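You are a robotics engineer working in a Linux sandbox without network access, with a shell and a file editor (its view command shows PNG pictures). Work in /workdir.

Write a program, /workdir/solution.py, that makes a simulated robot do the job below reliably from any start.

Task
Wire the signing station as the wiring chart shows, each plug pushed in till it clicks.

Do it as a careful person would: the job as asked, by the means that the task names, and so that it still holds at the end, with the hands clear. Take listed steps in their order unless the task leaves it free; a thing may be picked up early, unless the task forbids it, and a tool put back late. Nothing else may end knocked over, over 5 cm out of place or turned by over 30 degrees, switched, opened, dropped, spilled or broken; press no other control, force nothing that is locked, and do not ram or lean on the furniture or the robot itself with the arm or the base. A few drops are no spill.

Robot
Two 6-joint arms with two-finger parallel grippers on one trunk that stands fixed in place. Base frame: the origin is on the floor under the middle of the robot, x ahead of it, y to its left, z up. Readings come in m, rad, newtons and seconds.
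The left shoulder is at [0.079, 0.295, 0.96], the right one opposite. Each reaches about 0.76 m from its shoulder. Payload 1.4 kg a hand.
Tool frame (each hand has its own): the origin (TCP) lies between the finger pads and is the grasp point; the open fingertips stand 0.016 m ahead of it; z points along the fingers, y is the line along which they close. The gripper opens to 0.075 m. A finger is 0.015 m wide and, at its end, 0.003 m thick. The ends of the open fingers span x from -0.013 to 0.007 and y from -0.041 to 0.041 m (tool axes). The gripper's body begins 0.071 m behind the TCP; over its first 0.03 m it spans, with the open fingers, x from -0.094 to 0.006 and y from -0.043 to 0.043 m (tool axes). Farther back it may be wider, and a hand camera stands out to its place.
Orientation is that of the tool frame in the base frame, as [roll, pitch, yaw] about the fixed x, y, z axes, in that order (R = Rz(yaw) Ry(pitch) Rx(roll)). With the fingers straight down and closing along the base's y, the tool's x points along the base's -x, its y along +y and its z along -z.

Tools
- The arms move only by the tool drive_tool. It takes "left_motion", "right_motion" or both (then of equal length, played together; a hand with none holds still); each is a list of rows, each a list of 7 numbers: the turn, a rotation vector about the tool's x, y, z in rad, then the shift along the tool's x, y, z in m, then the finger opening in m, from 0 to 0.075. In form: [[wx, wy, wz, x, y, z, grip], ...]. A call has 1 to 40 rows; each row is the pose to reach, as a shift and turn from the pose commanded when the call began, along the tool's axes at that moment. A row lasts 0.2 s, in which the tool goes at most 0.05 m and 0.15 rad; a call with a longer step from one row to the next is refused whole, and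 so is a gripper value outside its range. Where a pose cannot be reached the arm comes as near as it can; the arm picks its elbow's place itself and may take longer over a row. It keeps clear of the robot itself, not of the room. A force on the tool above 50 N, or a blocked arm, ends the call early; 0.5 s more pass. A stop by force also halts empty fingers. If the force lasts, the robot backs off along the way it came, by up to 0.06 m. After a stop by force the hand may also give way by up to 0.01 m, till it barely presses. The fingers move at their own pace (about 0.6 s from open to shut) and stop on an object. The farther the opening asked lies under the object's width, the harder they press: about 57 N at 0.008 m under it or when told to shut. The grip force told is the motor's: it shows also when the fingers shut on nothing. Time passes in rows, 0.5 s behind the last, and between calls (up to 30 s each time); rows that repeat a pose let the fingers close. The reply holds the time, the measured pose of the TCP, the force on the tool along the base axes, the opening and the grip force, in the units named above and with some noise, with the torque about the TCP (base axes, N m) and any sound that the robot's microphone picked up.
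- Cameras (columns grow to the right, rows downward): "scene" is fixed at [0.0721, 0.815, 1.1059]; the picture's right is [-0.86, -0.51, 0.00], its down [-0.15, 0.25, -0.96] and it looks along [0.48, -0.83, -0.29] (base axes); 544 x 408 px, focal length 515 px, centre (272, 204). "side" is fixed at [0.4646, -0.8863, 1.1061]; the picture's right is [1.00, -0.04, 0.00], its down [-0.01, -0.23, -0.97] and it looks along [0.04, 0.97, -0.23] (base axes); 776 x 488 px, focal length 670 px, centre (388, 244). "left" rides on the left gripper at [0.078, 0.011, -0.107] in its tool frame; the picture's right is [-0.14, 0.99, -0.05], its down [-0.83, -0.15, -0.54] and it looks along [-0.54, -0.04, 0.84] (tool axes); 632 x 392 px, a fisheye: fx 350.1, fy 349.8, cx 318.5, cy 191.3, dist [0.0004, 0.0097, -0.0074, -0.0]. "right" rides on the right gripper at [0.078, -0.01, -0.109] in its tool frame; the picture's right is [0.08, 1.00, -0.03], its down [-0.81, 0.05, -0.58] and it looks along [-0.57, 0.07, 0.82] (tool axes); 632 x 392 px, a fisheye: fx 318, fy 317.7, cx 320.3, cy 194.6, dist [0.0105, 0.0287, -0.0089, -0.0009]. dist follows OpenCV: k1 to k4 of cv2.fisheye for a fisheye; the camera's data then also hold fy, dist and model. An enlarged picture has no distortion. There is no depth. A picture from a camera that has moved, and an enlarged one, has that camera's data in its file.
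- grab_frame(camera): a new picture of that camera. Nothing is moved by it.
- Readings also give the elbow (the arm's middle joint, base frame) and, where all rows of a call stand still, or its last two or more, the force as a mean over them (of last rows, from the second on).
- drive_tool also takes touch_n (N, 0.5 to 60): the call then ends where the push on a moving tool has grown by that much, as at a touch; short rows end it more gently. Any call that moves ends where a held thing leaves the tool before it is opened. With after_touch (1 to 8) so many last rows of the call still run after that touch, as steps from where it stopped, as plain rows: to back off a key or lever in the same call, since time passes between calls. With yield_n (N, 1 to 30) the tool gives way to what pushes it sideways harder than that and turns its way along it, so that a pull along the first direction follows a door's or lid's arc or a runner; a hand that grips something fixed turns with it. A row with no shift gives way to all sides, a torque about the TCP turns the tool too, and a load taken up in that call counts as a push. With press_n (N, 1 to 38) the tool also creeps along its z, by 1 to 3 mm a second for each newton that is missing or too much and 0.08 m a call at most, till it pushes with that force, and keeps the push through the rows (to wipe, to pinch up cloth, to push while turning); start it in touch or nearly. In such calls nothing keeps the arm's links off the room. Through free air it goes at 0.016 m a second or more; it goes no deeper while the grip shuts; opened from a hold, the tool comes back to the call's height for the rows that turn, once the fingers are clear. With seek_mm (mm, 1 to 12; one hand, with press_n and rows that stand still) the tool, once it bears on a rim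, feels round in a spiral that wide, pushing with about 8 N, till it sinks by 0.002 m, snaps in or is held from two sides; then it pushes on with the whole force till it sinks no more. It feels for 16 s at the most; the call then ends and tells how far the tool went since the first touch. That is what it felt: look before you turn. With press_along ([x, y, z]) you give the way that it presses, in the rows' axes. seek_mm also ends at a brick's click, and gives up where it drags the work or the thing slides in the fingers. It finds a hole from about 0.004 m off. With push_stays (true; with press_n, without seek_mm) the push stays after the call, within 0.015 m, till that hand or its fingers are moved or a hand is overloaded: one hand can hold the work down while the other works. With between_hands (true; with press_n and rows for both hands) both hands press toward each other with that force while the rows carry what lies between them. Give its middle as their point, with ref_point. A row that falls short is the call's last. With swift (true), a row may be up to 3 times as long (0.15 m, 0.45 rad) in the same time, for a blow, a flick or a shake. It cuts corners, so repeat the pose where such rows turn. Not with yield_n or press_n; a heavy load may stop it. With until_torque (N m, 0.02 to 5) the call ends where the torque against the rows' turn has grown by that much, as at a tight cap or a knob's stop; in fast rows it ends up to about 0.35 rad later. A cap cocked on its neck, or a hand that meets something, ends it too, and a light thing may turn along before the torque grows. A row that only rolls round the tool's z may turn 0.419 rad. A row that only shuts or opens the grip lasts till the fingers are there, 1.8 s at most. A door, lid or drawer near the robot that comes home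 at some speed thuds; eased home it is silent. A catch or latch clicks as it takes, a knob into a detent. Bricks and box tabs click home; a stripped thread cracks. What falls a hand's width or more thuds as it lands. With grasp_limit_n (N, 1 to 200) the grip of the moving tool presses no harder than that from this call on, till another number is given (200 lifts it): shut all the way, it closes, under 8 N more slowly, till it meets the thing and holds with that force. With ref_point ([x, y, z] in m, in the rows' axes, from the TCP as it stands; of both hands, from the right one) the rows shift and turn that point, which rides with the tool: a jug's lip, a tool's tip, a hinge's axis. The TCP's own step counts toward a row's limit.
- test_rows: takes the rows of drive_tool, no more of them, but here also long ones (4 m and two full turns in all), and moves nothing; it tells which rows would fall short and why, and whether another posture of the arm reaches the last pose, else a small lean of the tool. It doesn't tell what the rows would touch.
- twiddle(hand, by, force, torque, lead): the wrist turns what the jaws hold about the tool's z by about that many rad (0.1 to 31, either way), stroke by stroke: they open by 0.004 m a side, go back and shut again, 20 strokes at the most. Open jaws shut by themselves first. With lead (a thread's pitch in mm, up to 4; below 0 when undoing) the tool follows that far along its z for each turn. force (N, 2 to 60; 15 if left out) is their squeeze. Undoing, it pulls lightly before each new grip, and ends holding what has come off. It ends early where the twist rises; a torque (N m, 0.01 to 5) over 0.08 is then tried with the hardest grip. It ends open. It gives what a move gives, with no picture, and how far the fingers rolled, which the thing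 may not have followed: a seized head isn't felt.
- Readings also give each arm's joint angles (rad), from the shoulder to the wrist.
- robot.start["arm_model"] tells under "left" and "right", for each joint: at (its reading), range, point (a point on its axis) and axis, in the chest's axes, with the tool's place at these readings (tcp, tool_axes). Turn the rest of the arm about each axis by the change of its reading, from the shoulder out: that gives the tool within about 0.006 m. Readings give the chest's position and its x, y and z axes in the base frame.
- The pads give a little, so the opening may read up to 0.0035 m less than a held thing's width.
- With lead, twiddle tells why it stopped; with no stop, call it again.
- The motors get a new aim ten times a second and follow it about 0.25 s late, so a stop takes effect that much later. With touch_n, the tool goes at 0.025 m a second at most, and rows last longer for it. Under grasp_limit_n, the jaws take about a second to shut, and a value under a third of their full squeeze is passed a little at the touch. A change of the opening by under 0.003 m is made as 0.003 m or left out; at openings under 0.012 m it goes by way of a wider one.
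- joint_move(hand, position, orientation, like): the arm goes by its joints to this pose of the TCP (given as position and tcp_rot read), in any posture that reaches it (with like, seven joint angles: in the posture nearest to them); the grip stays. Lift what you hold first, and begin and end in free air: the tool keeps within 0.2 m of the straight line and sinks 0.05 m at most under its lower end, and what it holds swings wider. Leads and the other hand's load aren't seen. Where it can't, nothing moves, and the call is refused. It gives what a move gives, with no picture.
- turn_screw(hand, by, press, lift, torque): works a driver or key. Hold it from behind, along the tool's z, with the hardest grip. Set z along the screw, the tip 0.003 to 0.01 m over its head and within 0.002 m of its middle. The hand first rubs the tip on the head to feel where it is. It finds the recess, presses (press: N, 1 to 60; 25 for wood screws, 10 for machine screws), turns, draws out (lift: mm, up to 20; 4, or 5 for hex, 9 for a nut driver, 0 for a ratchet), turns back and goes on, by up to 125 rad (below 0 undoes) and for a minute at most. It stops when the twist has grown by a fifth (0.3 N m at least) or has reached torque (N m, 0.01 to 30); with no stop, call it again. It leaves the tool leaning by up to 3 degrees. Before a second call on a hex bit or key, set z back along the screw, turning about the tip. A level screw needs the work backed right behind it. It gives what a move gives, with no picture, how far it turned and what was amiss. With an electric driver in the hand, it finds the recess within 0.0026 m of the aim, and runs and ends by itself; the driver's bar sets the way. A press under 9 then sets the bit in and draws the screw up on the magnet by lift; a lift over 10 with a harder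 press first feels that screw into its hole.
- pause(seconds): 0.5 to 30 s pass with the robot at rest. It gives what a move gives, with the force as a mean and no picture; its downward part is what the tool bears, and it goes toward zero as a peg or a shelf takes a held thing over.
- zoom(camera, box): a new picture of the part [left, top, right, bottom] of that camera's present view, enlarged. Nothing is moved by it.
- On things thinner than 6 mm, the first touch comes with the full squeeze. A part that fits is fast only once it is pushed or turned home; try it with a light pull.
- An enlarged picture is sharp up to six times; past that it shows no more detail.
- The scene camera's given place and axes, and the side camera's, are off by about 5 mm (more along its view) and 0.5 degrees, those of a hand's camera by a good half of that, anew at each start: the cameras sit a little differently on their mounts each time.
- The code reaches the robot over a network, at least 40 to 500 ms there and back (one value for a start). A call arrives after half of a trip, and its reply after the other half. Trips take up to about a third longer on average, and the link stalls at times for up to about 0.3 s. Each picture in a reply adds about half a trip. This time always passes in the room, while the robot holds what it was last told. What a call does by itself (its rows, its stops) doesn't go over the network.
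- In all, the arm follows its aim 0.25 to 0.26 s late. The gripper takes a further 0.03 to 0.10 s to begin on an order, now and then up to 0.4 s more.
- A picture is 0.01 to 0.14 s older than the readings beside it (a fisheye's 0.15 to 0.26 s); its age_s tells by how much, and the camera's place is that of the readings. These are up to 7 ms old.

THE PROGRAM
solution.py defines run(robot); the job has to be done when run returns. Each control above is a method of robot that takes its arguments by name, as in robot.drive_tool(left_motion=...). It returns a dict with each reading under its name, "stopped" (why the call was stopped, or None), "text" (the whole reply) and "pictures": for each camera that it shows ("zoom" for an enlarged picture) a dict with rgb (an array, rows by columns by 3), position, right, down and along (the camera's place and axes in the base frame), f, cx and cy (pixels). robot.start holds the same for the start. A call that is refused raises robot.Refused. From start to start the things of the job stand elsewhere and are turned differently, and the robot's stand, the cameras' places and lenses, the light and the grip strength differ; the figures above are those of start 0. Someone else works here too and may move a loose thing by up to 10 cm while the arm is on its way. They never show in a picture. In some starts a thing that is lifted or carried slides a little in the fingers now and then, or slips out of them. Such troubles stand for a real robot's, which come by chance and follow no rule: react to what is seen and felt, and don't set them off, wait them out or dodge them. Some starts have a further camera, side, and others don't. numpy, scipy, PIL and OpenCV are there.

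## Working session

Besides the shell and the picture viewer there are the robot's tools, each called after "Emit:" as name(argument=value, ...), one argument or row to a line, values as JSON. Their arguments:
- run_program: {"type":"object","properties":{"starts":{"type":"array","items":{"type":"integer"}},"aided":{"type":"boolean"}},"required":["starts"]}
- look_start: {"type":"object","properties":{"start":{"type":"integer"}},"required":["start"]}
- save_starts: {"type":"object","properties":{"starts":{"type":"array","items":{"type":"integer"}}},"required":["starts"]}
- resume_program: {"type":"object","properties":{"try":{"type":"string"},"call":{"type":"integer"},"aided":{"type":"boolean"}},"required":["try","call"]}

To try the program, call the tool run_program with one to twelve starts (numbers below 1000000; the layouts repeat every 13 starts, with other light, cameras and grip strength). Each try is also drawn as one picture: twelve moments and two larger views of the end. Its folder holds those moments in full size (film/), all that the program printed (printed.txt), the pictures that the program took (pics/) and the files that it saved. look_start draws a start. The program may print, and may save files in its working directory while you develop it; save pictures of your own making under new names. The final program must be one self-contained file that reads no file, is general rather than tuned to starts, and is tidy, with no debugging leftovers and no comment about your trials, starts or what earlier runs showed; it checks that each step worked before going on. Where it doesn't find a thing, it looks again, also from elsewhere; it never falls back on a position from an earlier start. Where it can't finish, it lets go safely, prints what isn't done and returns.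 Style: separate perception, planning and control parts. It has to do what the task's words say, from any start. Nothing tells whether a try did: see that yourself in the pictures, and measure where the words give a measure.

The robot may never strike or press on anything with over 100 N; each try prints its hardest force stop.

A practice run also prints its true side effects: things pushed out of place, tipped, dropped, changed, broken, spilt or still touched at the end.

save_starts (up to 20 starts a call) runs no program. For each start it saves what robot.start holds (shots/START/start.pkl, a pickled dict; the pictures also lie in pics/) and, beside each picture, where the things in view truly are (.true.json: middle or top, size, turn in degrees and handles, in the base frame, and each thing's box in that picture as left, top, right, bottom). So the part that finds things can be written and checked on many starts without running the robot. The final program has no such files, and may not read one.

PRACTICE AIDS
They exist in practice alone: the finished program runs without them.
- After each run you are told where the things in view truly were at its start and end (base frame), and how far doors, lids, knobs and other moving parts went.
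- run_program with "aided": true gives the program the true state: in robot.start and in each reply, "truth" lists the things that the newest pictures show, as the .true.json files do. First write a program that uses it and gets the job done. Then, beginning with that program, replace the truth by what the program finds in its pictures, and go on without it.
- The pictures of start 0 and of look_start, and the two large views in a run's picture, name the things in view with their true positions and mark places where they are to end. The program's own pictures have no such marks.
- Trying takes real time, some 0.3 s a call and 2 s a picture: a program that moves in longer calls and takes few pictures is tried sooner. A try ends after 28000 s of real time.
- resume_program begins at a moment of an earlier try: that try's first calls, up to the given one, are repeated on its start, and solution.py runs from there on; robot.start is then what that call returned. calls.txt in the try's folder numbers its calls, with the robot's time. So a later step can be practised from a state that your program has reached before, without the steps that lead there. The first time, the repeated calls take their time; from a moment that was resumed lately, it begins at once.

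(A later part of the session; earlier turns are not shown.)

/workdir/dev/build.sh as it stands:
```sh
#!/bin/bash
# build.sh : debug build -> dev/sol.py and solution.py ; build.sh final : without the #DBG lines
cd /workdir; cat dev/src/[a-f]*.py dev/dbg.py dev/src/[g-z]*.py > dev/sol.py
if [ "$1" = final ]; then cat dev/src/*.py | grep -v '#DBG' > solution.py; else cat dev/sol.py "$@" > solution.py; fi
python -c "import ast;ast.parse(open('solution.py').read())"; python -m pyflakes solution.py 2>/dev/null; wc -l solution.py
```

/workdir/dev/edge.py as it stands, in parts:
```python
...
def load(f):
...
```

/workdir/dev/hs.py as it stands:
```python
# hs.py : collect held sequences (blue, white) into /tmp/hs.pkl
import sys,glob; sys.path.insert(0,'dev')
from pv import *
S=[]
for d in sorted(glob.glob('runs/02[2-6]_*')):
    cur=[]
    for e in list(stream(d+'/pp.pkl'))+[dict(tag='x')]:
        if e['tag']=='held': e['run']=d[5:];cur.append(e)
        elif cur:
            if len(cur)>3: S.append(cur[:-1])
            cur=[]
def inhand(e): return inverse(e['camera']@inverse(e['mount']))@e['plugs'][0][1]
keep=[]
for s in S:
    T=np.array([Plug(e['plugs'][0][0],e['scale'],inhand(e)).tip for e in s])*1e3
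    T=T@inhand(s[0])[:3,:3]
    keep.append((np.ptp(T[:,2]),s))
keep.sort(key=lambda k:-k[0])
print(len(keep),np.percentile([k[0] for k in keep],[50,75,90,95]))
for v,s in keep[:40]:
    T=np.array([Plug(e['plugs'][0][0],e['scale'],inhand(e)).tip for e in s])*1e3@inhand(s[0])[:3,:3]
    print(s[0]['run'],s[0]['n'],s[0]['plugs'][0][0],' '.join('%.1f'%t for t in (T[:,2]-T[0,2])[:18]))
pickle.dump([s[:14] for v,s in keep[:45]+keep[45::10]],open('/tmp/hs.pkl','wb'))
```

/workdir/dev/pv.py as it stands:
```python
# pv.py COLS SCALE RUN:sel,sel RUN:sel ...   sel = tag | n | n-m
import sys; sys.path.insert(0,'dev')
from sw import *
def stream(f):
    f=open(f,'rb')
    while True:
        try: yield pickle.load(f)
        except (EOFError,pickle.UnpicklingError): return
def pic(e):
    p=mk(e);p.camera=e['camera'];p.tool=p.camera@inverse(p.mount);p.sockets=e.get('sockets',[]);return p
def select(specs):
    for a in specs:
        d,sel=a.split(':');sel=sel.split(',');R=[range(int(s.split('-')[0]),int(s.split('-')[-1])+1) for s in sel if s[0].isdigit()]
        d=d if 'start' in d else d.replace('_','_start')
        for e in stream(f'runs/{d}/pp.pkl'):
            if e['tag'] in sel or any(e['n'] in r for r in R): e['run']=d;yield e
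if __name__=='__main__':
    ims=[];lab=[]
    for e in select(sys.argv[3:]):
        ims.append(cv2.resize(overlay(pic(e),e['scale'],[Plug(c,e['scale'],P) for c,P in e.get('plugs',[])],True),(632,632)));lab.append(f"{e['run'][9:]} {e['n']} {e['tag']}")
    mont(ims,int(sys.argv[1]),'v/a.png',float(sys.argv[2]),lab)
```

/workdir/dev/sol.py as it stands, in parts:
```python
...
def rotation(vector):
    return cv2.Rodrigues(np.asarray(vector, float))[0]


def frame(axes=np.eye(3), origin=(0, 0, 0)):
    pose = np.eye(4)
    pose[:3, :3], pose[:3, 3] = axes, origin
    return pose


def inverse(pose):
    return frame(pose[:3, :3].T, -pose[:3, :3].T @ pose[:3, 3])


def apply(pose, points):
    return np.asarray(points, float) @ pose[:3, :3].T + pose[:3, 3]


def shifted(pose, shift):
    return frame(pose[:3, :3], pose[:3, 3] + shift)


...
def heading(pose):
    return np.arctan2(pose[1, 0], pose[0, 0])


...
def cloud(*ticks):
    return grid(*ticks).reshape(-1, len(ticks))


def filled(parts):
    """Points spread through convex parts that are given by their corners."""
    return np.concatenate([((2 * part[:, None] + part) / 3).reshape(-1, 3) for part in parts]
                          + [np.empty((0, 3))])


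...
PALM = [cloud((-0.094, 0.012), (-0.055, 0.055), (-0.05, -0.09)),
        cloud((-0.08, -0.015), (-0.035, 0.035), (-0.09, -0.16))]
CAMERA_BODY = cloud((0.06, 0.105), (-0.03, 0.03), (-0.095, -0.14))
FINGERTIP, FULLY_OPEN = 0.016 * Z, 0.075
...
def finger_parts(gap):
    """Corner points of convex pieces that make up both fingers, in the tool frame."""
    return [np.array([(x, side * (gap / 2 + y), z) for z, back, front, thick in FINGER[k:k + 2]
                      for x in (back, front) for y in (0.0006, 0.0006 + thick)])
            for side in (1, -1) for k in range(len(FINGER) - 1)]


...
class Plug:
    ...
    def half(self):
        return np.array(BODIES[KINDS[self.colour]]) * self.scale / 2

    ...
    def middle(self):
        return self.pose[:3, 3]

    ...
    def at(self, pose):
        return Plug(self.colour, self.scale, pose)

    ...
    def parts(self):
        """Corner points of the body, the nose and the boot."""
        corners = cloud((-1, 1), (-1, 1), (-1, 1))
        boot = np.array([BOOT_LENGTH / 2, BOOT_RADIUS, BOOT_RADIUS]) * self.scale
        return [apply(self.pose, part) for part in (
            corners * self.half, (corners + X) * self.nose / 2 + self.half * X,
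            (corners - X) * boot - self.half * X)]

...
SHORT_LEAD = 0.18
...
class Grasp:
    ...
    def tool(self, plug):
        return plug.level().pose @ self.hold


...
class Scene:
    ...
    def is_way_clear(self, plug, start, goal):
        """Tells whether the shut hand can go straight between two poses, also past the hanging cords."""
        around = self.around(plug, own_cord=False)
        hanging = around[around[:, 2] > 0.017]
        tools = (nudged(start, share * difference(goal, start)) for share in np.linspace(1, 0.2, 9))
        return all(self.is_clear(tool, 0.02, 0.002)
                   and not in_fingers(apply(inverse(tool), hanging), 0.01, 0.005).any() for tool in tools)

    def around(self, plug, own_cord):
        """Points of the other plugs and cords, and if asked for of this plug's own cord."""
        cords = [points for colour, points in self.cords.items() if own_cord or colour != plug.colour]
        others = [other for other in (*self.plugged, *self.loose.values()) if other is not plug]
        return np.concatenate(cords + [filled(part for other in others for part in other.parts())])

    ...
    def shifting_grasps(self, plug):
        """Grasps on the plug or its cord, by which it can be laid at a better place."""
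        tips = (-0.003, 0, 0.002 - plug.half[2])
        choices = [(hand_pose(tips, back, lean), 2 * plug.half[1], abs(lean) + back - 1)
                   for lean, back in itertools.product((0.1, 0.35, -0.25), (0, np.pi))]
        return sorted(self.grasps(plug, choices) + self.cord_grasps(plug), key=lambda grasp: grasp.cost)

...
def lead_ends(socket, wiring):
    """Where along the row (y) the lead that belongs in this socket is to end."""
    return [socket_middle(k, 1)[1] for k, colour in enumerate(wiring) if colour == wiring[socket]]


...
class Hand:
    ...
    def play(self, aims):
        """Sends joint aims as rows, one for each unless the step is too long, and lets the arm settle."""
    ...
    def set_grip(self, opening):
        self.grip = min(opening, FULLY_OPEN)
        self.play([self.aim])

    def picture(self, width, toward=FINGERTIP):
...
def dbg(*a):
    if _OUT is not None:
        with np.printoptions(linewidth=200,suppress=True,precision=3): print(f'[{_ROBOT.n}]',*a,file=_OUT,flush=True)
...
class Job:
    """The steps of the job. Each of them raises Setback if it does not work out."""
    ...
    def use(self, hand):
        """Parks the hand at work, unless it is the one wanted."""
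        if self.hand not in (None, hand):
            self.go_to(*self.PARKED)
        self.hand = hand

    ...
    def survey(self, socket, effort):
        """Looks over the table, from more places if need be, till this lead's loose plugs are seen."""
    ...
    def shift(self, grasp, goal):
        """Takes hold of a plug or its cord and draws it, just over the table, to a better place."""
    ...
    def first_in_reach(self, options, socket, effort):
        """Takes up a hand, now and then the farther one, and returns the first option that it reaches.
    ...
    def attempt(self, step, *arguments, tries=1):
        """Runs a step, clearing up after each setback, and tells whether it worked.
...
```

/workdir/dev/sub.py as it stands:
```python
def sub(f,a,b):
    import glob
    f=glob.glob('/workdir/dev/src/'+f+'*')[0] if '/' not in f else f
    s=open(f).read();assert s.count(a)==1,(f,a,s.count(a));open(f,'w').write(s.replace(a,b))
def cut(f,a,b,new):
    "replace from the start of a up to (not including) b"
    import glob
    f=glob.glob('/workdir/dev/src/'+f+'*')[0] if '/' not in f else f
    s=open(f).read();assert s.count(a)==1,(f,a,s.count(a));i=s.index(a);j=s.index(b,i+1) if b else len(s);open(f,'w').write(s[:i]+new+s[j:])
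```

```bash
cd /workdir && export OMP_NUM_THREADS=1 OPENBLAS_NUM_THREADS=1; cat > dev/by.py <<'E'
# bystanders against the hand's recorded poses
import sys,glob,collections; sys.path.insert(0,'dev')
from pv import *
ST={};PT=collections.defaultdict(list)
body=filled(finger_parts(.075)+PALM+[CAMERA_BODY,cloud((-.09,-.01),(-.04,.04),(-.16,-.27))])
body=np.unique((body/.015).round(),axis=0)*.015
for d in sorted(glob.glob('runs/02[3-9]_*')):
    s=int(d.split('start')[1]);E=list(stream(d+'/pp.pkl'))
    st=E[-1]['state'];S=frame(rotation(st[3]*Z),st[:3]);ST[s%13]=S
    for e in E[2:]: PT[s%13].append((apply(S@e['camera']@inverse(e['mount']),body),e['tag']))
rows=[];n=0
for d in glob.glob('shots/*'):
    s=int(d[6:]);T={};n+=1
    for f in glob.glob(d+'/pics/*.true.json'):
        for t in json.load(open(f))['things']:
            if not any(w in t['name'] for w in('plug','lead','chart')): T[t['name']]=t
    for t in T.values():
        c=np.array(t['centre']);sz=t.get('size',[0,0,0]);top=t.get('foot_top_z',[0,t.get('top_z')])[1];r=sorted(sz)[1]/2
        best=min((np.hypot((np.linalg.norm((P-c)[:,:2],axis=1)-r).clip(0),(P[:,2]-top).clip(0)).min(),tag) for P,tag in PT[s%13])
        rows.append((round(best[0],3),best[1],s,t['name'],apply(inverse(ST[s%13]),c)[:2].round(2).tolist(),c[:2].round(2).tolist(),round(r,3),round(top-ST[s%13][2,3],2)))
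rows.sort();print(n,len(rows))
for r in rows[:16]: print(*r)
print(collections.Counter(r[3] for r in rows))
print(sorted((r[4] for r in rows if r[4][0]<0),key=lambda p:abs(p[1]))[:20])
E
python dev/by.py
```

```text
60 27
0.066 take 17 oven cleaner can [-0.1, -0.5] [0.52, -0.35] 0.029 0.22
0.073 held 11 water jug [0.07, -0.54] [0.64, -0.38] 0.087 0.21
0.073 held 232 water jug [0.07, -0.54] [0.64, -0.38] 0.087 0.21
0.076 held 14 tumbler [0.09, 0.47] [0.51, 0.52] 0.04 0.09
0.08 take 212 oven cleaner can [-0.07, -0.51] [0.56, -0.36] 0.029 0.22
0.089 held 224 tumbler [-0.02, 0.52] [0.39, 0.67] 0.04 0.09
0.091 held 6 cream cleaner [0.06, 0.52] [0.48, 0.64] 0.04 0.21
0.091 held 19 cream cleaner [0.06, 0.52] [0.48, 0.64] 0.04 0.21
0.091 held 227 cream cleaner [0.06, 0.52] [0.48, 0.64] 0.04 0.21
0.092 held 201 cream cleaner [0.06, 0.52] [0.48, 0.64] 0.04 0.21
0.092 held 222 tumbler [0.1, 0.49] [0.52, 0.54] 0.04 0.09
0.092 seated 3 toilet cleaner bottle [-0.0, -0.52] [0.68, -0.33] 0.044 0.27
0.092 seated 16 toilet cleaner bottle [-0.0, -0.52] [0.68, -0.33] 0.044 0.27
0.092 seated 211 toilet cleaner bottle [-0.0, -0.52] [0.68, -0.33] 0.044 0.27
0.092 seated 224 toilet cleaner bottle [-0.0, -0.52] [0.68, -0.33] 0.044 0.27
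0.092 seated 237 toilet cleaner bottle [-0.0, -0.52] [0.68, -0.33] 0.044 0.27
Counter({'tumbler': 8, 'toilet cleaner bottle': 5, 'cream cleaner': 4, 'vacuum flask': 4, 'oven cleaner can': 2, 'water jug': 2, 'model motor car': 2})
[[-0.1, -0.5], [-0.07, -0.51], [-0.02, 0.52]]
```

```bash
cd /workdir && dev/build.sh
```

```text
1695 solution.py
```

Emit:
run_program(
  starts=[112,113,114,115,116,117,118,119,120,121,122,123],
)

```text
start 112: the program ran to its end; ended at 643 s after 395 calls; force stops 0; side effects: none; picture: runs/029_start112/film.png
truly, at the start (base frame, m): white lead middle [0.273, 0.194, 0.746]; white plug middle [0.437, 0.119, 0.748], turned -85.0 degrees; white plug middle [0.349, 0.336, 0.748], turned -79.0 degrees; yellow lead middle [0.37, 0.15, 0.746]; yellow plug middle [0.419, 0.058, 0.749], turned -121.0 degrees; yellow plug middle [0.449, 0.204, 0.749], turned -97.0 degrees; red lead middle [0.261, -0.156, 0.745]; red plug middle [0.318, -0.012, 0.748], turned -78.0 degrees; red plug middle [0.439, -0.217, 0.748], turned -69.0 degrees; blue lead middle [0.359, -0.126, 0.746]; blue plug middle [0.442, -0.079, 0.75], turned -96.0 degrees; blue plug middle [0.419, -0.195, 0.75], turned -100.0 degrees
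truly, at the end (base frame, m): white lead middle [0.374, 0.175, 0.757]; white plug middle [0.497, 0.043, 0.781], turned -86.0 degrees; white plug middle [0.476, 0.333, 0.781], turned -85.0 degrees; yellow lead middle [0.418, 0.141, 0.773]; yellow plug middle [0.493, 0.091, 0.781], turned -86.0 degrees; yellow plug middle [0.485, 0.198, 0.781], turned -86.0 degrees; red lead middle [0.394, -0.153, 0.758]; red plug middle [0.5, -0.005, 0.781], turned -86.0 degrees; red plug middle [0.521, -0.288, 0.781], turned -86.0 degrees; blue lead middle [0.437, -0.114, 0.773]; blue plug middle [0.505, -0.053, 0.781], turned -86.0 degrees; blue plug middle [0.513, -0.166, 0.781], turned -86.0 degrees; vacuum flask middle [0.588, 0.499, 0.875], turned -61.0 degrees
All plugs have clicked home.

start 113: the program ran to its end; ended at 515 s after 318 calls; force stops 0; side effects: none; picture: runs/029_start113/film.png
truly, at the start (base frame, m): white lead middle [0.317, 0.118, 0.744]; white plug middle [0.382, -0.064, 0.747], turned -98.0 degrees; white plug middle [0.452, 0.302, 0.747], turned -73.0 degrees; yellow lead middle [0.372, 0.042, 0.745]; yellow plug middle [0.465, 0.008, 0.748], turned -99.0 degrees; yellow plug middle [0.42, 0.07, 0.748], turned -101.0 degrees; red lead middle [0.217, -0.223, 0.744]; red plug middle [0.351, -0.131, 0.747], turned -105.0 degrees; red plug middle [0.321, -0.378, 0.747], turned -119.0 degrees; blue lead middle [0.314, -0.204, 0.745]; blue plug middle [0.386, -0.166, 0.749], turned -106.0 degrees; blue plug middle [0.383, -0.276, 0.749], turned -111.0 degrees; wiring chart middle [0.729, -0.175, 0.908], turned -98.0 degrees
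truly, at the end (base frame, m): white lead middle [0.376, 0.098, 0.755]; white plug middle [0.477, -0.059, 0.779], turned -96.0 degrees; white plug middle [0.507, 0.23, 0.779], turned -96.0 degrees; yellow lead middle [0.418, 0.052, 0.773]; yellow plug middle [0.482, -0.012, 0.78], turned -97.0 degrees; yellow plug middle [0.492, 0.096, 0.78], turned -96.0 degrees; red lead middle [0.343, -0.242, 0.756]; red plug middle [0.472, -0.107, 0.779], turned -95.0 degrees; red plug middle [0.442, -0.389, 0.779], turned -96.0 degrees; blue lead middle [0.391, -0.204, 0.771]; blue plug middle [0.469, -0.154, 0.779], turned -96.0 degrees; blue plug middle [0.457, -0.267, 0.78], turned -96.0 degrees
All plugs have clicked home.

start 114: the program ran to its end; ended at 548 s after 349 calls; force stops 0; side effects: none; picture: runs/029_start114/film.png
truly, at the start (base frame, m): white lead middle [0.276, 0.159, 0.741]; white plug middle [0.412, 0.004, 0.744], turned -106.0 degrees; white plug middle [0.378, 0.267, 0.744], turned -114.0 degrees; yellow lead middle [0.278, 0.124, 0.742]; yellow plug middle [0.362, 0.09, 0.745], turned -86.0 degrees; yellow plug middle [0.329, 0.204, 0.745], turned -60.0 degrees; red lead middle [0.245, -0.234, 0.741]; red plug middle [0.306, -0.074, 0.744], turned -111.0 degrees; red plug middle [0.381, -0.426, 0.744], turned -120.0 degrees; blue lead middle [0.338, -0.209, 0.742]; blue plug middle [0.405, -0.176, 0.746], turned -120.0 degrees; blue plug middle [0.41, -0.243, 0.746], turned -67.0 degrees; wiring chart middle [0.747, -0.064, 0.898], turned -89.0 degrees
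truly, at the end (base frame, m): white lead middle [0.362, 0.109, 0.753]; white plug middle [0.48, -0.032, 0.777], turned -90.0 degrees; white plug middle [0.479, 0.259, 0.777], turned -90.0 degrees; yellow lead middle [0.408, 0.068, 0.77]; yellow plug middle [0.48, 0.017, 0.778], turned -90.0 degrees; yellow plug middle [0.479, 0.124, 0.777], turned -90.0 degrees; red lead middle [0.363, -0.233, 0.753]; red plug middle [0.48, -0.08, 0.777], turned -90.0 degrees; red plug middle [0.48, -0.364, 0.777], turned -90.0 degrees; blue lead middle [0.409, -0.187, 0.767]; blue plug middle [0.482, -0.129, 0.777], turned -91.0 degrees; blue plug middle [0.482, -0.241, 0.778], turned -90.0 degrees
All plugs have clicked home.

start 115: the program ran to its end; ended at 682 s after 368 calls; force stops 0; side effects: none; picture: runs/029_start115/film.png
truly, at the start (base frame, m): white lead middle [0.224, 0.285, 0.735]; white plug middle [0.32, 0.135, 0.738], turned -84.0 degrees; white plug middle [0.35, 0.381, 0.738], turned -125.0 degrees; yellow lead middle [0.329, 0.28, 0.735]; yellow plug middle [0.398, 0.245, 0.739], turned -88.0 degrees; yellow plug middle [0.408, 0.329, 0.739], turned -77.0 degrees; red lead middle [0.275, -0.13, 0.735]; red plug middle [0.35, 0.028, 0.738], turned -76.0 degrees; red plug middle [0.427, -0.241, 0.738], turned -61.0 degrees; blue lead middle [0.362, -0.086, 0.736]; blue plug middle [0.397, 0.01, 0.74], turned -48.0 degrees; blue plug middle [0.428, -0.078, 0.74], turned -21.0 degrees; wiring chart middle [0.715, 0.211, 0.893], turned -74.0 degrees; oven cleaner can middle [0.64, 0.556, 0.84], turned 103.0 degrees
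truly, at the end (base frame, m): white lead middle [0.308, 0.28, 0.747]; white plug middle [0.449, 0.159, 0.772], turned -80.0 degrees; white plug middle [0.402, 0.444, 0.773], turned -80.0 degrees; yellow lead middle [0.361, 0.248, 0.766]; yellow plug middle [0.44, 0.209, 0.773], turned -82.0 degrees; yellow plug middle [0.424, 0.311, 0.773], turned -80.0 degrees; red lead middle [0.364, -0.041, 0.748]; red plug middle [0.458, 0.108, 0.772], turned -80.0 degrees; red plug middle [0.504, -0.17, 0.773], turned -80.0 degrees; blue lead middle [0.404, -0.005, 0.763]; blue plug middle [0.468, 0.059, 0.772], turned -81.0 degrees; blue plug middle [0.486, -0.049, 0.773], turned -79.0 degrees; water jug middle [0.637, -0.383, 0.837], turned -152.0 degrees
All plugs have clicked home.

start 116: the program ran to its end; ended at 644 s after 351 calls; force stops 0; side effects: none; picture: runs/029_start116/film.png
truly, at the start (base frame, m): white lead middle [0.296, 0.126, 0.741]; white plug middle [0.451, 0.019, 0.743], turned -69.0 degrees; white plug middle [0.379, 0.277, 0.743], turned -65.0 degrees; yellow lead middle [0.358, 0.146, 0.741]; yellow plug middle [0.426, 0.114, 0.744], turned -71.0 degrees; yellow plug middle [0.429, 0.199, 0.744], turned -88.0 degrees; red lead middle [0.304, -0.139, 0.741]; red plug middle [0.415, -0.018, 0.743], turned -101.0 degrees; red plug middle [0.441, -0.269, 0.743], turned -95.0 degrees; blue lead middle [0.361, -0.166, 0.741]; blue plug middle [0.373, -0.088, 0.745], turned -52.0 degrees; blue plug middle [0.461, -0.152, 0.745], turned -64.0 degrees
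truly, at the end (base frame, m): white lead middle [0.392, 0.184, 0.752]; white plug middle [0.521, 0.036, 0.775], turned -85.0 degrees; white plug middle [0.492, 0.326, 0.776], turned -85.0 degrees; yellow lead middle [0.441, 0.13, 0.769]; yellow plug middle [0.516, 0.083, 0.776], turned -84.0 degrees; yellow plug middle [0.505, 0.192, 0.775], turned -84.0 degrees; red lead middle [0.422, -0.164, 0.753]; red plug middle [0.526, -0.011, 0.776], turned -83.0 degrees; red plug middle [0.554, -0.294, 0.776], turned -85.0 degrees; blue lead middle [0.466, -0.122, 0.769]; blue plug middle [0.532, -0.057, 0.776], turned -84.0 degrees; blue plug middle [0.543, -0.171, 0.776], turned -85.0 degrees
All plugs have clicked home.

start 117: the program ran to its end; ended at 605 s after 328 calls; force stops 0; side effects: none; picture: runs/029_start117/film.png
truly, at the start (base frame, m): white lead middle [0.279, 0.134, 0.741]; white plug middle [0.427, 0.01, 0.743], turned -74.0 degrees; white plug middle [0.336, 0.352, 0.743], turned -42.0 degrees; yellow lead middle [0.376, 0.261, 0.741]; yellow plug middle [0.426, 0.189, 0.744], turned -105.0 degrees; yellow plug middle [0.463, 0.299, 0.744], turned -99.0 degrees; red lead middle [0.358, -0.11, 0.74]; red plug middle [0.407, 0.068, 0.743], turned -65.0 degrees; red plug middle [0.525, -0.189, 0.743], turned -65.0 degrees; blue lead middle [0.413, -0.106, 0.741]; blue plug middle [0.449, -0.012, 0.745], turned -52.0 degrees; blue plug middle [0.496, -0.116, 0.745], turned -49.0 degrees
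truly, at the end (base frame, m): white lead middle [0.39, 0.24, 0.751]; white plug middle [0.536, 0.12, 0.776], turned -78.0 degrees; white plug middle [0.477, 0.405, 0.776], turned -77.0 degrees; yellow lead middle [0.445, 0.206, 0.77]; yellow plug middle [0.526, 0.168, 0.777], turned -78.0 degrees; yellow plug middle [0.504, 0.273, 0.776], turned -78.0 degrees; red lead middle [0.459, -0.088, 0.752]; red plug middle [0.545, 0.073, 0.776], turned -78.0 degrees; red plug middle [0.602, -0.205, 0.776], turned -78.0 degrees; blue lead middle [0.497, -0.043, 0.768]; blue plug middle [0.557, 0.026, 0.776], turned -78.0 degrees; blue plug middle [0.579, -0.085, 0.777], turned -78.0 degrees
All plugs have clicked home.

start 118: the program ran to its end; ended at 755 s after 339 calls; force stops 0; side effects: none; picture: runs/029_start118/film.png
truly, at the start (base frame, m): white lead middle [0.255, 0.165, 0.744]; white plug middle [0.417, 0.097, 0.747], turned -90.0 degrees; white plug middle [0.32, 0.322, 0.747], turned -73.0 degrees; yellow lead middle [0.395, 0.175, 0.745]; yellow plug middle [0.467, 0.181, 0.748], turned -34.0 degrees; yellow plug middle [0.444, 0.23, 0.748], turned -87.0 degrees; red lead middle [0.31, -0.232, 0.745]; red plug middle [0.367, -0.066, 0.748], turned -79.0 degrees; red plug middle [0.452, -0.286, 0.747], turned -40.0 degrees; blue lead middle [0.337, -0.089, 0.745]; blue plug middle [0.43, -0.057, 0.749], turned -110.0 degrees; blue plug middle [0.376, -0.178, 0.749], turned -128.0 degrees; wiring chart middle [0.754, 0.128, 0.916], turned -83.0 degrees
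truly, at the end (base frame, m): white lead middle [0.363, 0.169, 0.755]; white plug middle [0.493, 0.057, 0.78], turned -81.0 degrees; white plug middle [0.445, 0.344, 0.779], turned -81.0 degrees; yellow lead middle [0.407, 0.148, 0.772]; yellow plug middle [0.486, 0.104, 0.78], turned -80.0 degrees; yellow plug middle [0.467, 0.212, 0.78], turned -82.0 degrees; red lead middle [0.409, -0.147, 0.757]; red plug middle [0.501, 0.01, 0.78], turned -80.0 degrees; red plug middle [0.548, -0.27, 0.78], turned -81.0 degrees; blue lead middle [0.45, -0.109, 0.772]; blue plug middle [0.511, -0.036, 0.78], turned -80.0 degrees; blue plug middle [0.529, -0.149, 0.78], turned -80.0 degrees; tumbler middle [0.514, 0.541, 0.788], turned 145.0 degrees
All plugs have clicked home.

start 119: the program ran to its end; ended at 637 s after 362 calls; force stops 0; side effects: none; picture: runs/029_start119/film.png
truly, at the start (base frame, m): white lead middle [0.318, 0.133, 0.752]; white plug middle [0.321, -0.056, 0.755], turned -145.0 degrees; white plug middle [0.447, 0.152, 0.755], turned -143.0 degrees; yellow lead middle [0.362, 0.064, 0.752]; yellow plug middle [0.388, -0.007, 0.755], turned -113.0 degrees; yellow plug middle [0.431, 0.038, 0.755], turned -159.0 degrees; red lead middle [0.262, -0.211, 0.752]; red plug middle [0.429, -0.128, 0.755], turned -106.0 degrees; red plug middle [0.318, -0.387, 0.755], turned -129.0 degrees; blue lead middle [0.377, -0.232, 0.753]; blue plug middle [0.456, -0.243, 0.756], turned -136.0 degrees; blue plug middle [0.403, -0.324, 0.756], turned -147.0 degrees; wiring chart middle [0.731, -0.128, 0.908], turned -102.0 degrees; tumbler middle [0.645, -0.429, 0.796], turned 89.0 degrees
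truly, at the end (base frame, m): white lead middle [0.406, 0.061, 0.762]; white plug middle [0.475, -0.106, 0.787], turned -102.0 degrees; white plug middle [0.535, 0.18, 0.787], turned -102.0 degrees; yellow lead middle [0.428, 0.008, 0.78]; yellow plug middle [0.484, -0.061, 0.787], turned -101.0 degrees; yellow plug middle [0.506, 0.048, 0.787], turned -103.0 degrees; red lead middle [0.323, -0.27, 0.763]; red plug middle [0.465, -0.151, 0.786], turned -102.0 degrees; red plug middle [0.406, -0.429, 0.787], turned -103.0 degrees; blue lead middle [0.374, -0.239, 0.78]; blue plug middle [0.457, -0.197, 0.787], turned -102.0 degrees; blue plug middle [0.432, -0.309, 0.787], turned -103.0 degrees
All plugs have clicked home.

start 120: the program ran to its end; ended at 714 s after 360 calls; force stops 0; side effects: none; picture: runs/029_start120/film.png
truly, at the start (base frame, m): white lead middle [0.287, 0.313, 0.739]; white plug middle [0.444, 0.196, 0.742], turned -87.0 degrees; white plug middle [0.374, 0.437, 0.742], turned -93.0 degrees; yellow lead middle [0.35, 0.331, 0.739]; yellow plug middle [0.425, 0.299, 0.742], turned -74.0 degrees; yellow plug middle [0.416, 0.397, 0.742], turned -71.0 degrees; red lead middle [0.431, 0.01, 0.739]; red plug middle [0.541, 0.15, 0.742], turned -132.0 degrees; red plug middle [0.512, -0.147, 0.742], turned -71.0 degrees; blue lead middle [0.451, -0.015, 0.741]; blue plug middle [0.52, 0.02, 0.743], turned -106.0 degrees; blue plug middle [0.529, -0.039, 0.743], turned -69.0 degrees; toilet cleaner bottle middle [0.681, -0.33, 0.87], turned -167.0 degrees
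truly, at the end (base frame, m): white lead middle [0.385, 0.3, 0.75]; white plug middle [0.533, 0.185, 0.775], turned -76.0 degrees; white plug middle [0.463, 0.466, 0.775], turned -75.0 degrees; yellow lead middle [0.439, 0.268, 0.767]; yellow plug middle [0.521, 0.233, 0.776], turned -76.0 degrees; yellow plug middle [0.495, 0.335, 0.775], turned -76.0 degrees; red lead middle [0.463, -0.03, 0.751]; red plug middle [0.545, 0.137, 0.776], turned -76.0 degrees; red plug middle [0.614, -0.138, 0.776], turned -75.0 degrees; blue lead middle [0.501, 0.017, 0.769]; blue plug middle [0.559, 0.089, 0.776], turned -77.0 degrees; blue plug middle [0.586, -0.018, 0.776], turned -75.0 degrees; tumbler middle [0.392, 0.667, 0.782], turned 18.0 degrees; toilet cleaner bottle middle [0.681, -0.33, 0.87], turned -167.0 degrees
All plugs have clicked home.

start 121: the program ran to its end; ended at 702 s after 362 calls; force stops 0; side effects: none; picture: runs/029_start121/film.png
truly, at the start (base frame, m): white lead middle [0.271, 0.286, 0.749]; white plug middle [0.464, 0.259, 0.752], turned -59.0 degrees; white plug middle [0.296, 0.428, 0.752], turned -79.0 degrees; yellow lead middle [0.325, 0.274, 0.749]; yellow plug middle [0.405, 0.305, 0.752], turned -32.0 degrees; yellow plug middle [0.329, 0.361, 0.752], turned -39.0 degrees; red lead middle [0.298, -0.042, 0.749]; red plug middle [0.33, 0.102, 0.752], turned -90.0 degrees; red plug middle [0.485, -0.178, 0.752], turned -104.0 degrees; blue lead middle [0.385, 0.049, 0.749]; blue plug middle [0.456, 0.074, 0.753], turned -113.0 degrees; blue plug middle [0.46, 0.015, 0.753], turned -75.0 degrees
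truly, at the end (base frame, m): white lead middle [0.366, 0.291, 0.76]; white plug middle [0.509, 0.178, 0.785], turned -78.0 degrees; white plug middle [0.449, 0.463, 0.785], turned -78.0 degrees; yellow lead middle [0.418, 0.263, 0.779]; yellow plug middle [0.499, 0.226, 0.785], turned -78.0 degrees; yellow plug middle [0.477, 0.33, 0.785], turned -78.0 degrees; red lead middle [0.436, -0.033, 0.761]; red plug middle [0.519, 0.13, 0.785], turned -78.0 degrees; red plug middle [0.578, -0.147, 0.785], turned -77.0 degrees; blue lead middle [0.471, 0.013, 0.777]; blue plug middle [0.531, 0.083, 0.785], turned -78.0 degrees; blue plug middle [0.554, -0.026, 0.785], turned -77.0 degrees; vacuum flask middle [0.626, 0.573, 0.879], turned 99.0 degrees; oven cleaner can middle [0.688, -0.297, 0.854], turned -18.0 degrees
All plugs have clicked home.

start 122: the program ran to its end; ended at 679 s after 396 calls; force stops 0; side effects: none; picture: runs/029_start122/film.png
truly, at the start (base frame, m): white lead middle [0.445, 0.167, 0.751]; white plug middle [0.459, -0.005, 0.754], turned -123.0 degrees; white plug middle [0.544, 0.257, 0.754], turned -109.0 degrees; yellow lead middle [0.338, 0.106, 0.752]; yellow plug middle [0.364, 0.023, 0.755], turned -144.0 degrees; yellow plug middle [0.416, 0.086, 0.755], turned -135.0 degrees; red lead middle [0.252, -0.175, 0.751]; red plug middle [0.442, -0.092, 0.754], turned -104.0 degrees; red plug middle [0.262, -0.369, 0.754], turned -130.0 degrees; blue lead middle [0.349, -0.242, 0.752]; blue plug middle [0.422, -0.291, 0.756], turned -163.0 degrees; blue plug middle [0.339, -0.325, 0.756], turned -144.0 degrees
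truly, at the end (base frame, m): white lead middle [0.447, 0.087, 0.765]; white plug middle [0.494, -0.089, 0.788], turned -103.0 degrees; white plug middle [0.561, 0.193, 0.788], turned -102.0 degrees; yellow lead middle [0.448, 0.026, 0.78]; yellow plug middle [0.506, -0.042, 0.788], turned -104.0 degrees; yellow plug middle [0.53, 0.062, 0.788], turned -103.0 degrees; red lead middle [0.338, -0.244, 0.764]; red plug middle [0.483, -0.137, 0.788], turned -103.0 degrees; red plug middle [0.418, -0.412, 0.788], turned -104.0 degrees; blue lead middle [0.39, -0.222, 0.78]; blue plug middle [0.474, -0.185, 0.788], turned -103.0 degrees; blue plug middle [0.448, -0.293, 0.788], turned -103.0 degrees
All plugs have clicked home.

start 123: the program ran to its end; ended at 562 s after 362 calls; force stops 0; side effects: none; picture: runs/029_start123/film.png
truly, at the start (base frame, m): white lead middle [0.212, 0.267, 0.736]; white plug middle [0.336, 0.157, 0.739], turned -66.0 degrees; white plug middle [0.308, 0.381, 0.739], turned -121.0 degrees; yellow lead middle [0.341, 0.265, 0.737]; yellow plug middle [0.422, 0.251, 0.74], turned -66.0 degrees; yellow plug middle [0.401, 0.3, 0.74], turned -103.0 degrees; red lead middle [0.323, -0.101, 0.736]; red plug middle [0.39, 0.048, 0.739], turned -79.0 degrees; red plug middle [0.492, -0.182, 0.739], turned -75.0 degrees; blue lead middle [0.374, -0.076, 0.737]; blue plug middle [0.421, 0.001, 0.741], turned -79.0 degrees; blue plug middle [0.467, -0.114, 0.741], turned -79.0 degrees; cream cleaner middle [0.475, 0.645, 0.841], turned -36.0 degrees
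truly, at the end (base frame, m): white lead middle [0.349, 0.269, 0.749]; white plug middle [0.485, 0.147, 0.773], turned -82.0 degrees; white plug middle [0.444, 0.434, 0.774], turned -82.0 degrees; yellow lead middle [0.399, 0.238, 0.766]; yellow plug middle [0.478, 0.197, 0.773], turned -82.0 degrees; yellow plug middle [0.463, 0.301, 0.773], turned -82.0 degrees; red lead middle [0.396, -0.058, 0.749]; red plug middle [0.492, 0.098, 0.773], turned -82.0 degrees; red plug middle [0.532, -0.183, 0.774], turned -82.0 degrees; blue lead middle [0.436, -0.018, 0.764]; blue plug middle [0.501, 0.049, 0.773], turned -82.0 degrees; blue plug middle [0.516, -0.061, 0.773], turned -81.0 degrees; cream cleaner middle [0.475, 0.645, 0.841], turned -36.0 degrees
All plugs have clicked home.
```

```bash
cd /workdir && export OMP_NUM_THREADS=1 OPENBLAS_NUM_THREADS=1; python dev/sm.py runs/029_* 2>&1 | cut -c1-260 | grep -v '^S[0-9]'; grep -c NUMERIC runs/029_*/dbg.txt | grep -v ':0'; cat runs/02[4569]_*/dbg.txt | grep -E 'PUSH [sw][0-9]+ snap' | awk '{print $3}' | sort | uniq -c | tr '\n' ' '; grep -h REPLY runs/02[69]_*/dbg.txt | sed 's/^\[[0-9]*\]//' | cut -c1-100 | sort | uniq -c
```

```text
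== runs/029_start112
22 WIRE white 3 l p8.0 c-0.8 ttd(-0.6)h6Xh5Xh5 snap@s0 h s0.1S2:2 S1:2 
120 SHIFT yellow 2 l p8.0 c-0.5 [-0.069 0.036] [-0.085 0.072] (2.0) s sS2:1 
172 WIRE blue 5 r p8.0 c-0.8 ttd(-0.4)h11 snap@s0 h s-0.2S6:1 
336 WIRE white 0 l p8.0 c-0.8 ttd(-0.6)h11 snap@s0 h s0.5 s0.5 s-0.2 s-0.1 s-0.6 s-0.3 s0.0 s-0.0 s1.1
== runs/029_start113
== runs/029_start114
92 SHIFT yellow 1 l p8.0 c-1.7 [-0.14 0.212] [-0.085 0.18 ] (19.6) s sS1:1 
144 WIRE blue 6 r p8.0 c-0.8 ttd(-0.6)h6 snap@w1 h s0.6S5:1 
== runs/029_start115
59 WIRE yellow 2 l p8.0 c-0.8 ttd(-0.7)h5 snap@w3 h !90:{'left hand out of reach, approached as far as the arm can'!  <90:the arm does not reach>  s-0.5S5:2 S4:2 
183 WIRE blue 5 l p8.0 c-0.8 t5d(-0.5)h8 snap@w3 h s-1.2S7:1 
233 WIRE red 7 r p8.0 c-0.8 ttd(-0.6)h4 snap@w1 h s0.5S3:2 
310 WIRE white 0 l p8.0 c-0.8 t4dd(-0.6)h7 snap@s0 h !345:{'left hand out of reach, approached as far as the arm can'!  <345:the arm does not reach>  s0.1 s0.1 s0.1 s-0.8 s-1.2 s-1.3 s-1.2 s0.0 s0.1
== runs/029_start116
22 WIRE yellow 1 l p8.0 c-0.8 ttd(-1.0)h8Xh7 snap@s0 h s-0.3S2:1 
152 WIRE blue 5 r p8.0 c-0.8 ttd(-0.8)h10 snap@w1 h s0.6S4:2 
== runs/029_start117
90 WIRE white 3 l p4.7 c-0.8 ttd(-0.8)h13 snap@s0 h s-0.4S5:2 S6:2 
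== runs/029_start118
60 SHIFT yellow 2 l p8.0 c-0.5 [-0.021 0.152] [-0.085 0.102] (1.9) s sS2:2 S1:2 
78 WIRE yellow 1 l p8.0 c-0.8 ttd(-0.7)h6 snap@w3 h s0.0 s sS2:1 
== runs/029_start119
102 WIRE yellow 1 l p8.0 c-0.8 ttd(-0.9)h10 snap@s0 h s-0.1S2:1 
179 SHIFT blue 5 r p8.0 c-0.2 [-0.007 -0.115] [-0.085 -0.07 ] (2.8) s sS5:2 S6:2 
197 WIRE blue 6 r p8.0 c-0.8 ttd(-0.7)h7 snap@w4 h s0.0 s sS5:1 
242 WIRE blue 5 r p8.0 c-0.8 ttd(-0.7)h6 snap@w1 h s1.0S7:1 
277 WIRE red 7 r p8.0 c-0.8 tttd(-0.8)h6 snap@w1 h s0.9S0:1 
== runs/029_start120
24 SHIFT red 4 l p8.0 c-0.2 [-0.019 -0.012] [-0.085 -0.025] (1.7)S2:2 S3:2 
75 WIRE yellow 1 l p8.0 c-0.8 ttd(-0.7)h11Xhhh snap@s0 h s-0.7S2:1 
161 WIRE blue 5 l p8.0 c-0.8 tttd(-0.6)h5 snap@w1 h s-0.5S6:1 
303 WIRE white 0 l p8.0 c-0.8 ttd(-1.0)h10 snap@s0 h s-0.6 s-0.6 s-0.6 s-0.3 s-1.3 s-0.8 s-0.7 s0.7 s-0.5
== runs/029_start121
61 WIRE yellow 2 l p8.0 c-0.8 ttd(-0.8)h5 snap@w1 h s0.4S1:1 
294 SHIFT white 0 l p8.0 c-1.7 [-0.173 0.316] [-0.085 0.315] (16.6) s sS0:1 
310 WIRE white 0 l p8.0 c-0.8 ttd(-0.7)h6 snap@w1 h s-0.1 s0.1 s-0.1 s-0.3 s-1.0 s-0.8 s-0.7 s-1.0 s1.0
== runs/029_start122
60 WIRE white 3 r p8.0 c-0.8 ttdd(-0.7)h13 snap@s0 h s-0.4S2:2 S1:2 
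183 WIRE blue 5 r p8.0 c-0.8 ttd(-0.2)h6Xh5 snap@w1 h s0.1S6:1 
291 SHIFT red 7 r p8.0 c-1.7 [-0.178 -0.304] [-0.085 -0.307] (16.6) s sS7:1 
== runs/029_start123
293 SHIFT white 0 l p8.0 c-1.7 [-0.157 0.28 ] [-0.085 0.315] (17.2) s sS0:1 
    259 s0      31 s1       5 s2       4 s3       4 s4       1 s7      31 w1       5 w2       4 w3       4 w4       1 w7     192  REPLY drive_tool {'heard': 'snap'}
      2  REPLY drive_tool {'left hand out of reach, approached as far as the arm can': "row 1 (row 1: the ar
```

```bash
cd /workdir && awk -F'[][]' '($2>=80 && $2<=97) || ($2>=340 && $2<=350)' runs/029_start115/dbg.txt | grep -v -e '\] look' -e '\] test' | cut -c1-330 | sed -e 's/  */ /g' | head -40; python - <<'E'
import pickle
f=open('/workdir/runs/029_start115/log.pkl','rb');st=pickle.load(f);print(st['arm_model']['left']['range'])
n=0
while True:
    try: c=pickle.load(f)
    except EOFError: break
    n+=1
    if n in (86,87,88,89,90,91,92,93,343,344,345,346,347) and c[0]=='drive_tool': print(n,len(c[1]['left_motion']),c[2]['left_joint angles'],c[2]['left_position'],c[2]['left_finger_gap'],c[2]['left_wrist_force'],[round(x,4) for x in c[1]['left_motion'][0]])
E
```

```text
[80] HELD 0.93 tip [5.809 0.053 0.364] rpy [ 0.588 0.098 -0.189] inhand [-2.322 0.145 0.622 0.081 0.494 0.021] kin [6.158 0.973 0.575] F [-3.238 -0.581 4.8 ]
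[81] PUSH s0 12.008886260257777 [-22.423 -0.75 3.4 ]
[82] PUSH w1 12.446595983981938 [-16.737 1.147 -0.1 ]
[83] PUSH s1 13.957793085692796 [-18.71 0.866 -2. ]
[84] PUSH w2 13.219047539021954 [-15.191 0.081 -1.4 ]
[85] PUSH s2 14.434365304745207 [-17.541 -0.037 -2.4 ]
[86] REPLY drive_tool {'heard': 'snap'}
[86] PUSH w3 snap 14.64507893848923 [-15.881 0.195 6.1 ]
[87] PUSH s3 snap 15.65383184790872 [-19.927 1.472 3.7 ]
[89] HELD 0.96 tip [9.326 0.239 0.462] rpy [ 0.609 0.793 -1.06 ] inhand [-2.376 0.167 0.723 -0.102 0.204 0.065] kin [10.099 1.16 0.981] F [-1.167 -0.314 5.1 ]
[90] REPLY drive_tool {'left hand out of reach, approached as far as the arm can': "row 1 (row 1: the arm can't take that pose from this posture; short by 0.0 m and 0.052 rad)"}
[90] SETBACK the arm does not reach
[94] SEATED 2 0.96 (array([-0.515, 0.648, 0.42 ]), array([ 0.459, 0.048, -1.241]))
[97] SURVEY 5 2 {3: [-0.148, 0.022, -0.062], 4: [-0.135, -0.087, 0.083], 7: [-0.103, -0.366, 0.353], 5: [-0.093, -0.114, 0.571], 6: [-0.078, -0.205, 1.045]}
[341] HELD 1.0 tip [3.307 0.093 2.031] rpy [ 0.669 -0.854 0.998] inhand [-3.688 0.213 0.076 0.038 -0.193 0.044] kin [3.572 0.581 2.321] F [-5.936 -0.312 6.1 ]
[342] REPLY drive_tool {'heard': 'snap'}
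[342] PUSH s0 snap 14.926531234528976 [-23.384 -2.121 2.3 ]
[344] HELD 0.86 tip [ 8.797 -0.066 2.066] rpy [ 0.302 -0.458 0.788] inhand [-3.663 0.21 0.092 0.011 -0.245 0.053] kin [ 9.7 -0.67 2.637] F [-7.926 -0.685 5.8 ]
[345] REPLY drive_tool {'left hand out of reach, approached as far as the arm can': "row 1 (row 1: the arm can't take that pose from this posture; short by 0.0 m and 0.052 rad)"}
[345] SETBACK the arm does not reach
[349] SEATED 0 0.9 (array([ 0.079, -0.378, 0.379]), array([-0.136, -1.977, 0.221]))
[[-2.58309, 3.01942], [-1.53589, 2.05949], [0.0, 0.0], [0.03491, 3.05433], [-1.53589, 1.53589], [0.03491, 3.10669], [-2.05949, 2.05949]]
86 30 [0.267, 0.517, 0.0, 2.032, 0.209, 1.745, 0.354] [0.4386, 0.211, 0.7815] 0.0204 [-15.7, -2.4, 6.1] [-0.0026, 0.0379, 0.0127, 0.0114, 0.0018, -0.0015, 0.0]
87 7 [0.265, 0.517, 0.0, 2.032, 0.208, 1.747, 0.36] [0.4396, 0.2111, 0.7818] 0.0204 [-19.9, -1.8, 3.7] [0.0028, -0.038, -0.0122, -0.0114, -0.0016, 0.0009, 0.0]
88 10 [0.269, 0.515, 0.0, 2.035, 0.222, 1.742, 0.361] [0.4343, 0.2107, 0.7804] 0.0204 [-1.1, -0.5, 5.1] [-0.0057, 0.0801, 0.0266, 0.0239, 0.0039, -0.0036, 0.0]
90 4 [0.271, 0.515, 0.0, 2.035, 0.225, 1.74, 0.36] [0.4335, 0.21, 0.7802] 0.0345 [-0.4, 0.1, 0.6] [0.0, 0.0, 0.0, 0.0, 0.0, 0.0, 0.0344]
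91 8 [0.279, 0.394, 0.0, 1.967, 0.424, 1.749, 0.377] [0.4308, 0.2075, 0.8323] 0.0345 [0.4, 0.8, -2.0] [0.01, -0.0204, -0.0117, -0.0106, -0.0043, -0.0175, 0.0344]
92 4 [0.279, 0.393, 0.0, 1.967, 0.424, 1.749, 0.377] [0.4309, 0.2073, 0.8325] 0.0744 [1.0, 1.0, -1.9] [0.0, 0.0, 0.0, 0.0, 0.0, 0.0, 0.075]
93 4 [0.293, 0.349, 0.0, 2.026, 0.389, 1.754, 0.41] [0.4219, 0.2044, 0.8344] 0.0744 [2.8, -1.4, -0.4] [0.0059, -0.0171, -0.0248, 0.0119, -0.0003, -0.0006, 0.075]
343 10 [-0.421, 0.431, 0.0, 2.173, 0.122, 1.454, -0.243] [0.3966, 0.4411, 0.7823] 0.0174 [-7.7, -2.0, 5.8] [0.008, 0.0801, -0.0178, 0.0237, -0.0039, -0.0037, 0.0]
345 4 [-0.422, 0.431, 0.0, 2.175, 0.124, 1.456, -0.241] [0.3958, 0.4417, 0.7828] 0.0312 [0.0, 0.0, 1.1] [0.0, 0.0, 0.0, 0.0, 0.0, 0.0, 0.0314]
346 8 [-0.426, 0.288, 0.0, 2.142, 0.321, 1.454, -0.244] [0.3848, 0.4373, 0.8284] 0.0312 [-0.2, -1.1, -1.2] [-0.0021, 0.0002, 0.0082, 0.0011, 0.0007, -0.017, 0.0314]
347 4 [-0.426, 0.288, 0.0, 2.142, 0.323, 1.452, -0.246] [0.3844, 0.4371, 0.8283] 0.0747 [-0.6, -0.9, -2.2] [0.0, 0.0, 0.0, 0.0, 0.0, 0.0, 0.075]
```

```bash
cd /workdir && cat dev/x_drop.py; cat > /tmp/e.py <<'E'
import sys; sys.path.insert(0,'dev')
from sub import *
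sub('f_','''        self.grip = min(opening, FULLY_OPEN)
        self.play([self.aim])
''','''        """Moves the fingers; if that call is cut short, a second one lets them get there."""
        self.grip = min(opening, FULLY_OPEN)
        try:
            self.play([self.aim])
        except Setback:
            self.play([self.aim])
''')
E
python /tmp/e.py; cat > dev/x_scr.py <<'E'

# practice hook: scatter the plugs first
_wire_station=Job.wire_station
def _scatter(self,k,R):
    scene=self.survey(k,0);plug=scene.loose[k];around=scene.around(plug,False)
    other=[g for j,g in scene.loose.items() if j!=k and g.colour==plug.colour]
    short=np.ptp(lead_ends(k,self.wiring))<SHORT_LEAD;places=[]
    for _ in range(400):
        P=frame(rotation(R.uniform(-1.3,1.3)*Z),(R.uniform(-.19,-.02),plug.middle[1]+R.uniform(-.07,.07),plug.middle[2]))
        g=plug.at(P)
        room=(np.abs(apply(inverse(P),around)[:,:2])-(.027,plug.half[1])).max(1).min()
        if room<.002 or filled(g.parts())[:,0].max()>-.002 or np.linalg.norm(g.middle-plug.middle)>.1 or abs(heading(P)-heading(plug.pose))>1.2: continue
        if other and not .04<np.linalg.norm(g.middle-other[0].middle)<(.15 if short else .37): continue
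        places.append(P)
    def options():
        for P,grasp in itertools.product(places[:12],[g for g in scene.shifting_grasps(plug) if g.width==2*plug.half[1]][:3]):
            if scene.is_way_clear(plug,shifted(grasp.tool(plug),.012*Z),shifted(P@grasp.hold,.004*Z)): yield grasp,P@grasp.hold
    grasp,goal=self.first_in_reach(options,k,0)
    if grasp: self.shift(grasp,goal)
def _ws(self):
    global _OUT
    R=np.random.default_rng(int(self.hands[0].lens['rgb'].sum()));out,_OUT=_OUT,None
    for k in (0,1,2,3,4,5,6,7): self.attempt(_scatter,self,k,R)
    self.use(None);_OUT=out;dbg('SCATTERED');_ROBOT.grab_frame(camera='scene')
    _wire_station(self)
Job.wire_station=_ws
E
dev/build.sh dev/x_scr.py
```

```text
# practice only: lets each plug fall once on its way, to exercise the recovery
_carry=Job.carry;_done=set()
def _dropping(self,goal,height):
    key=round(goal[1,3]/.045)
    if key in _done: return _carry(self,goal,height)
    _done.add(key);h=self.hand;rng=np.random.default_rng(len(_done)+int(self.scale*1e4))
    mid=nudged(h.pose,rng.uniform(.2,1)*difference(goal,h.pose));mid[2,3]=rng.uniform(.05,.08)
    h.move(shifted(h.pose,(mid[2,3]-h.pose[2,3])*Z),mid);h.set_grip(.035);h.set_grip(0);dbg('NOTE','drop');_carry(self,goal,height)
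Job.carry=_dropping
1725 solution.py
```

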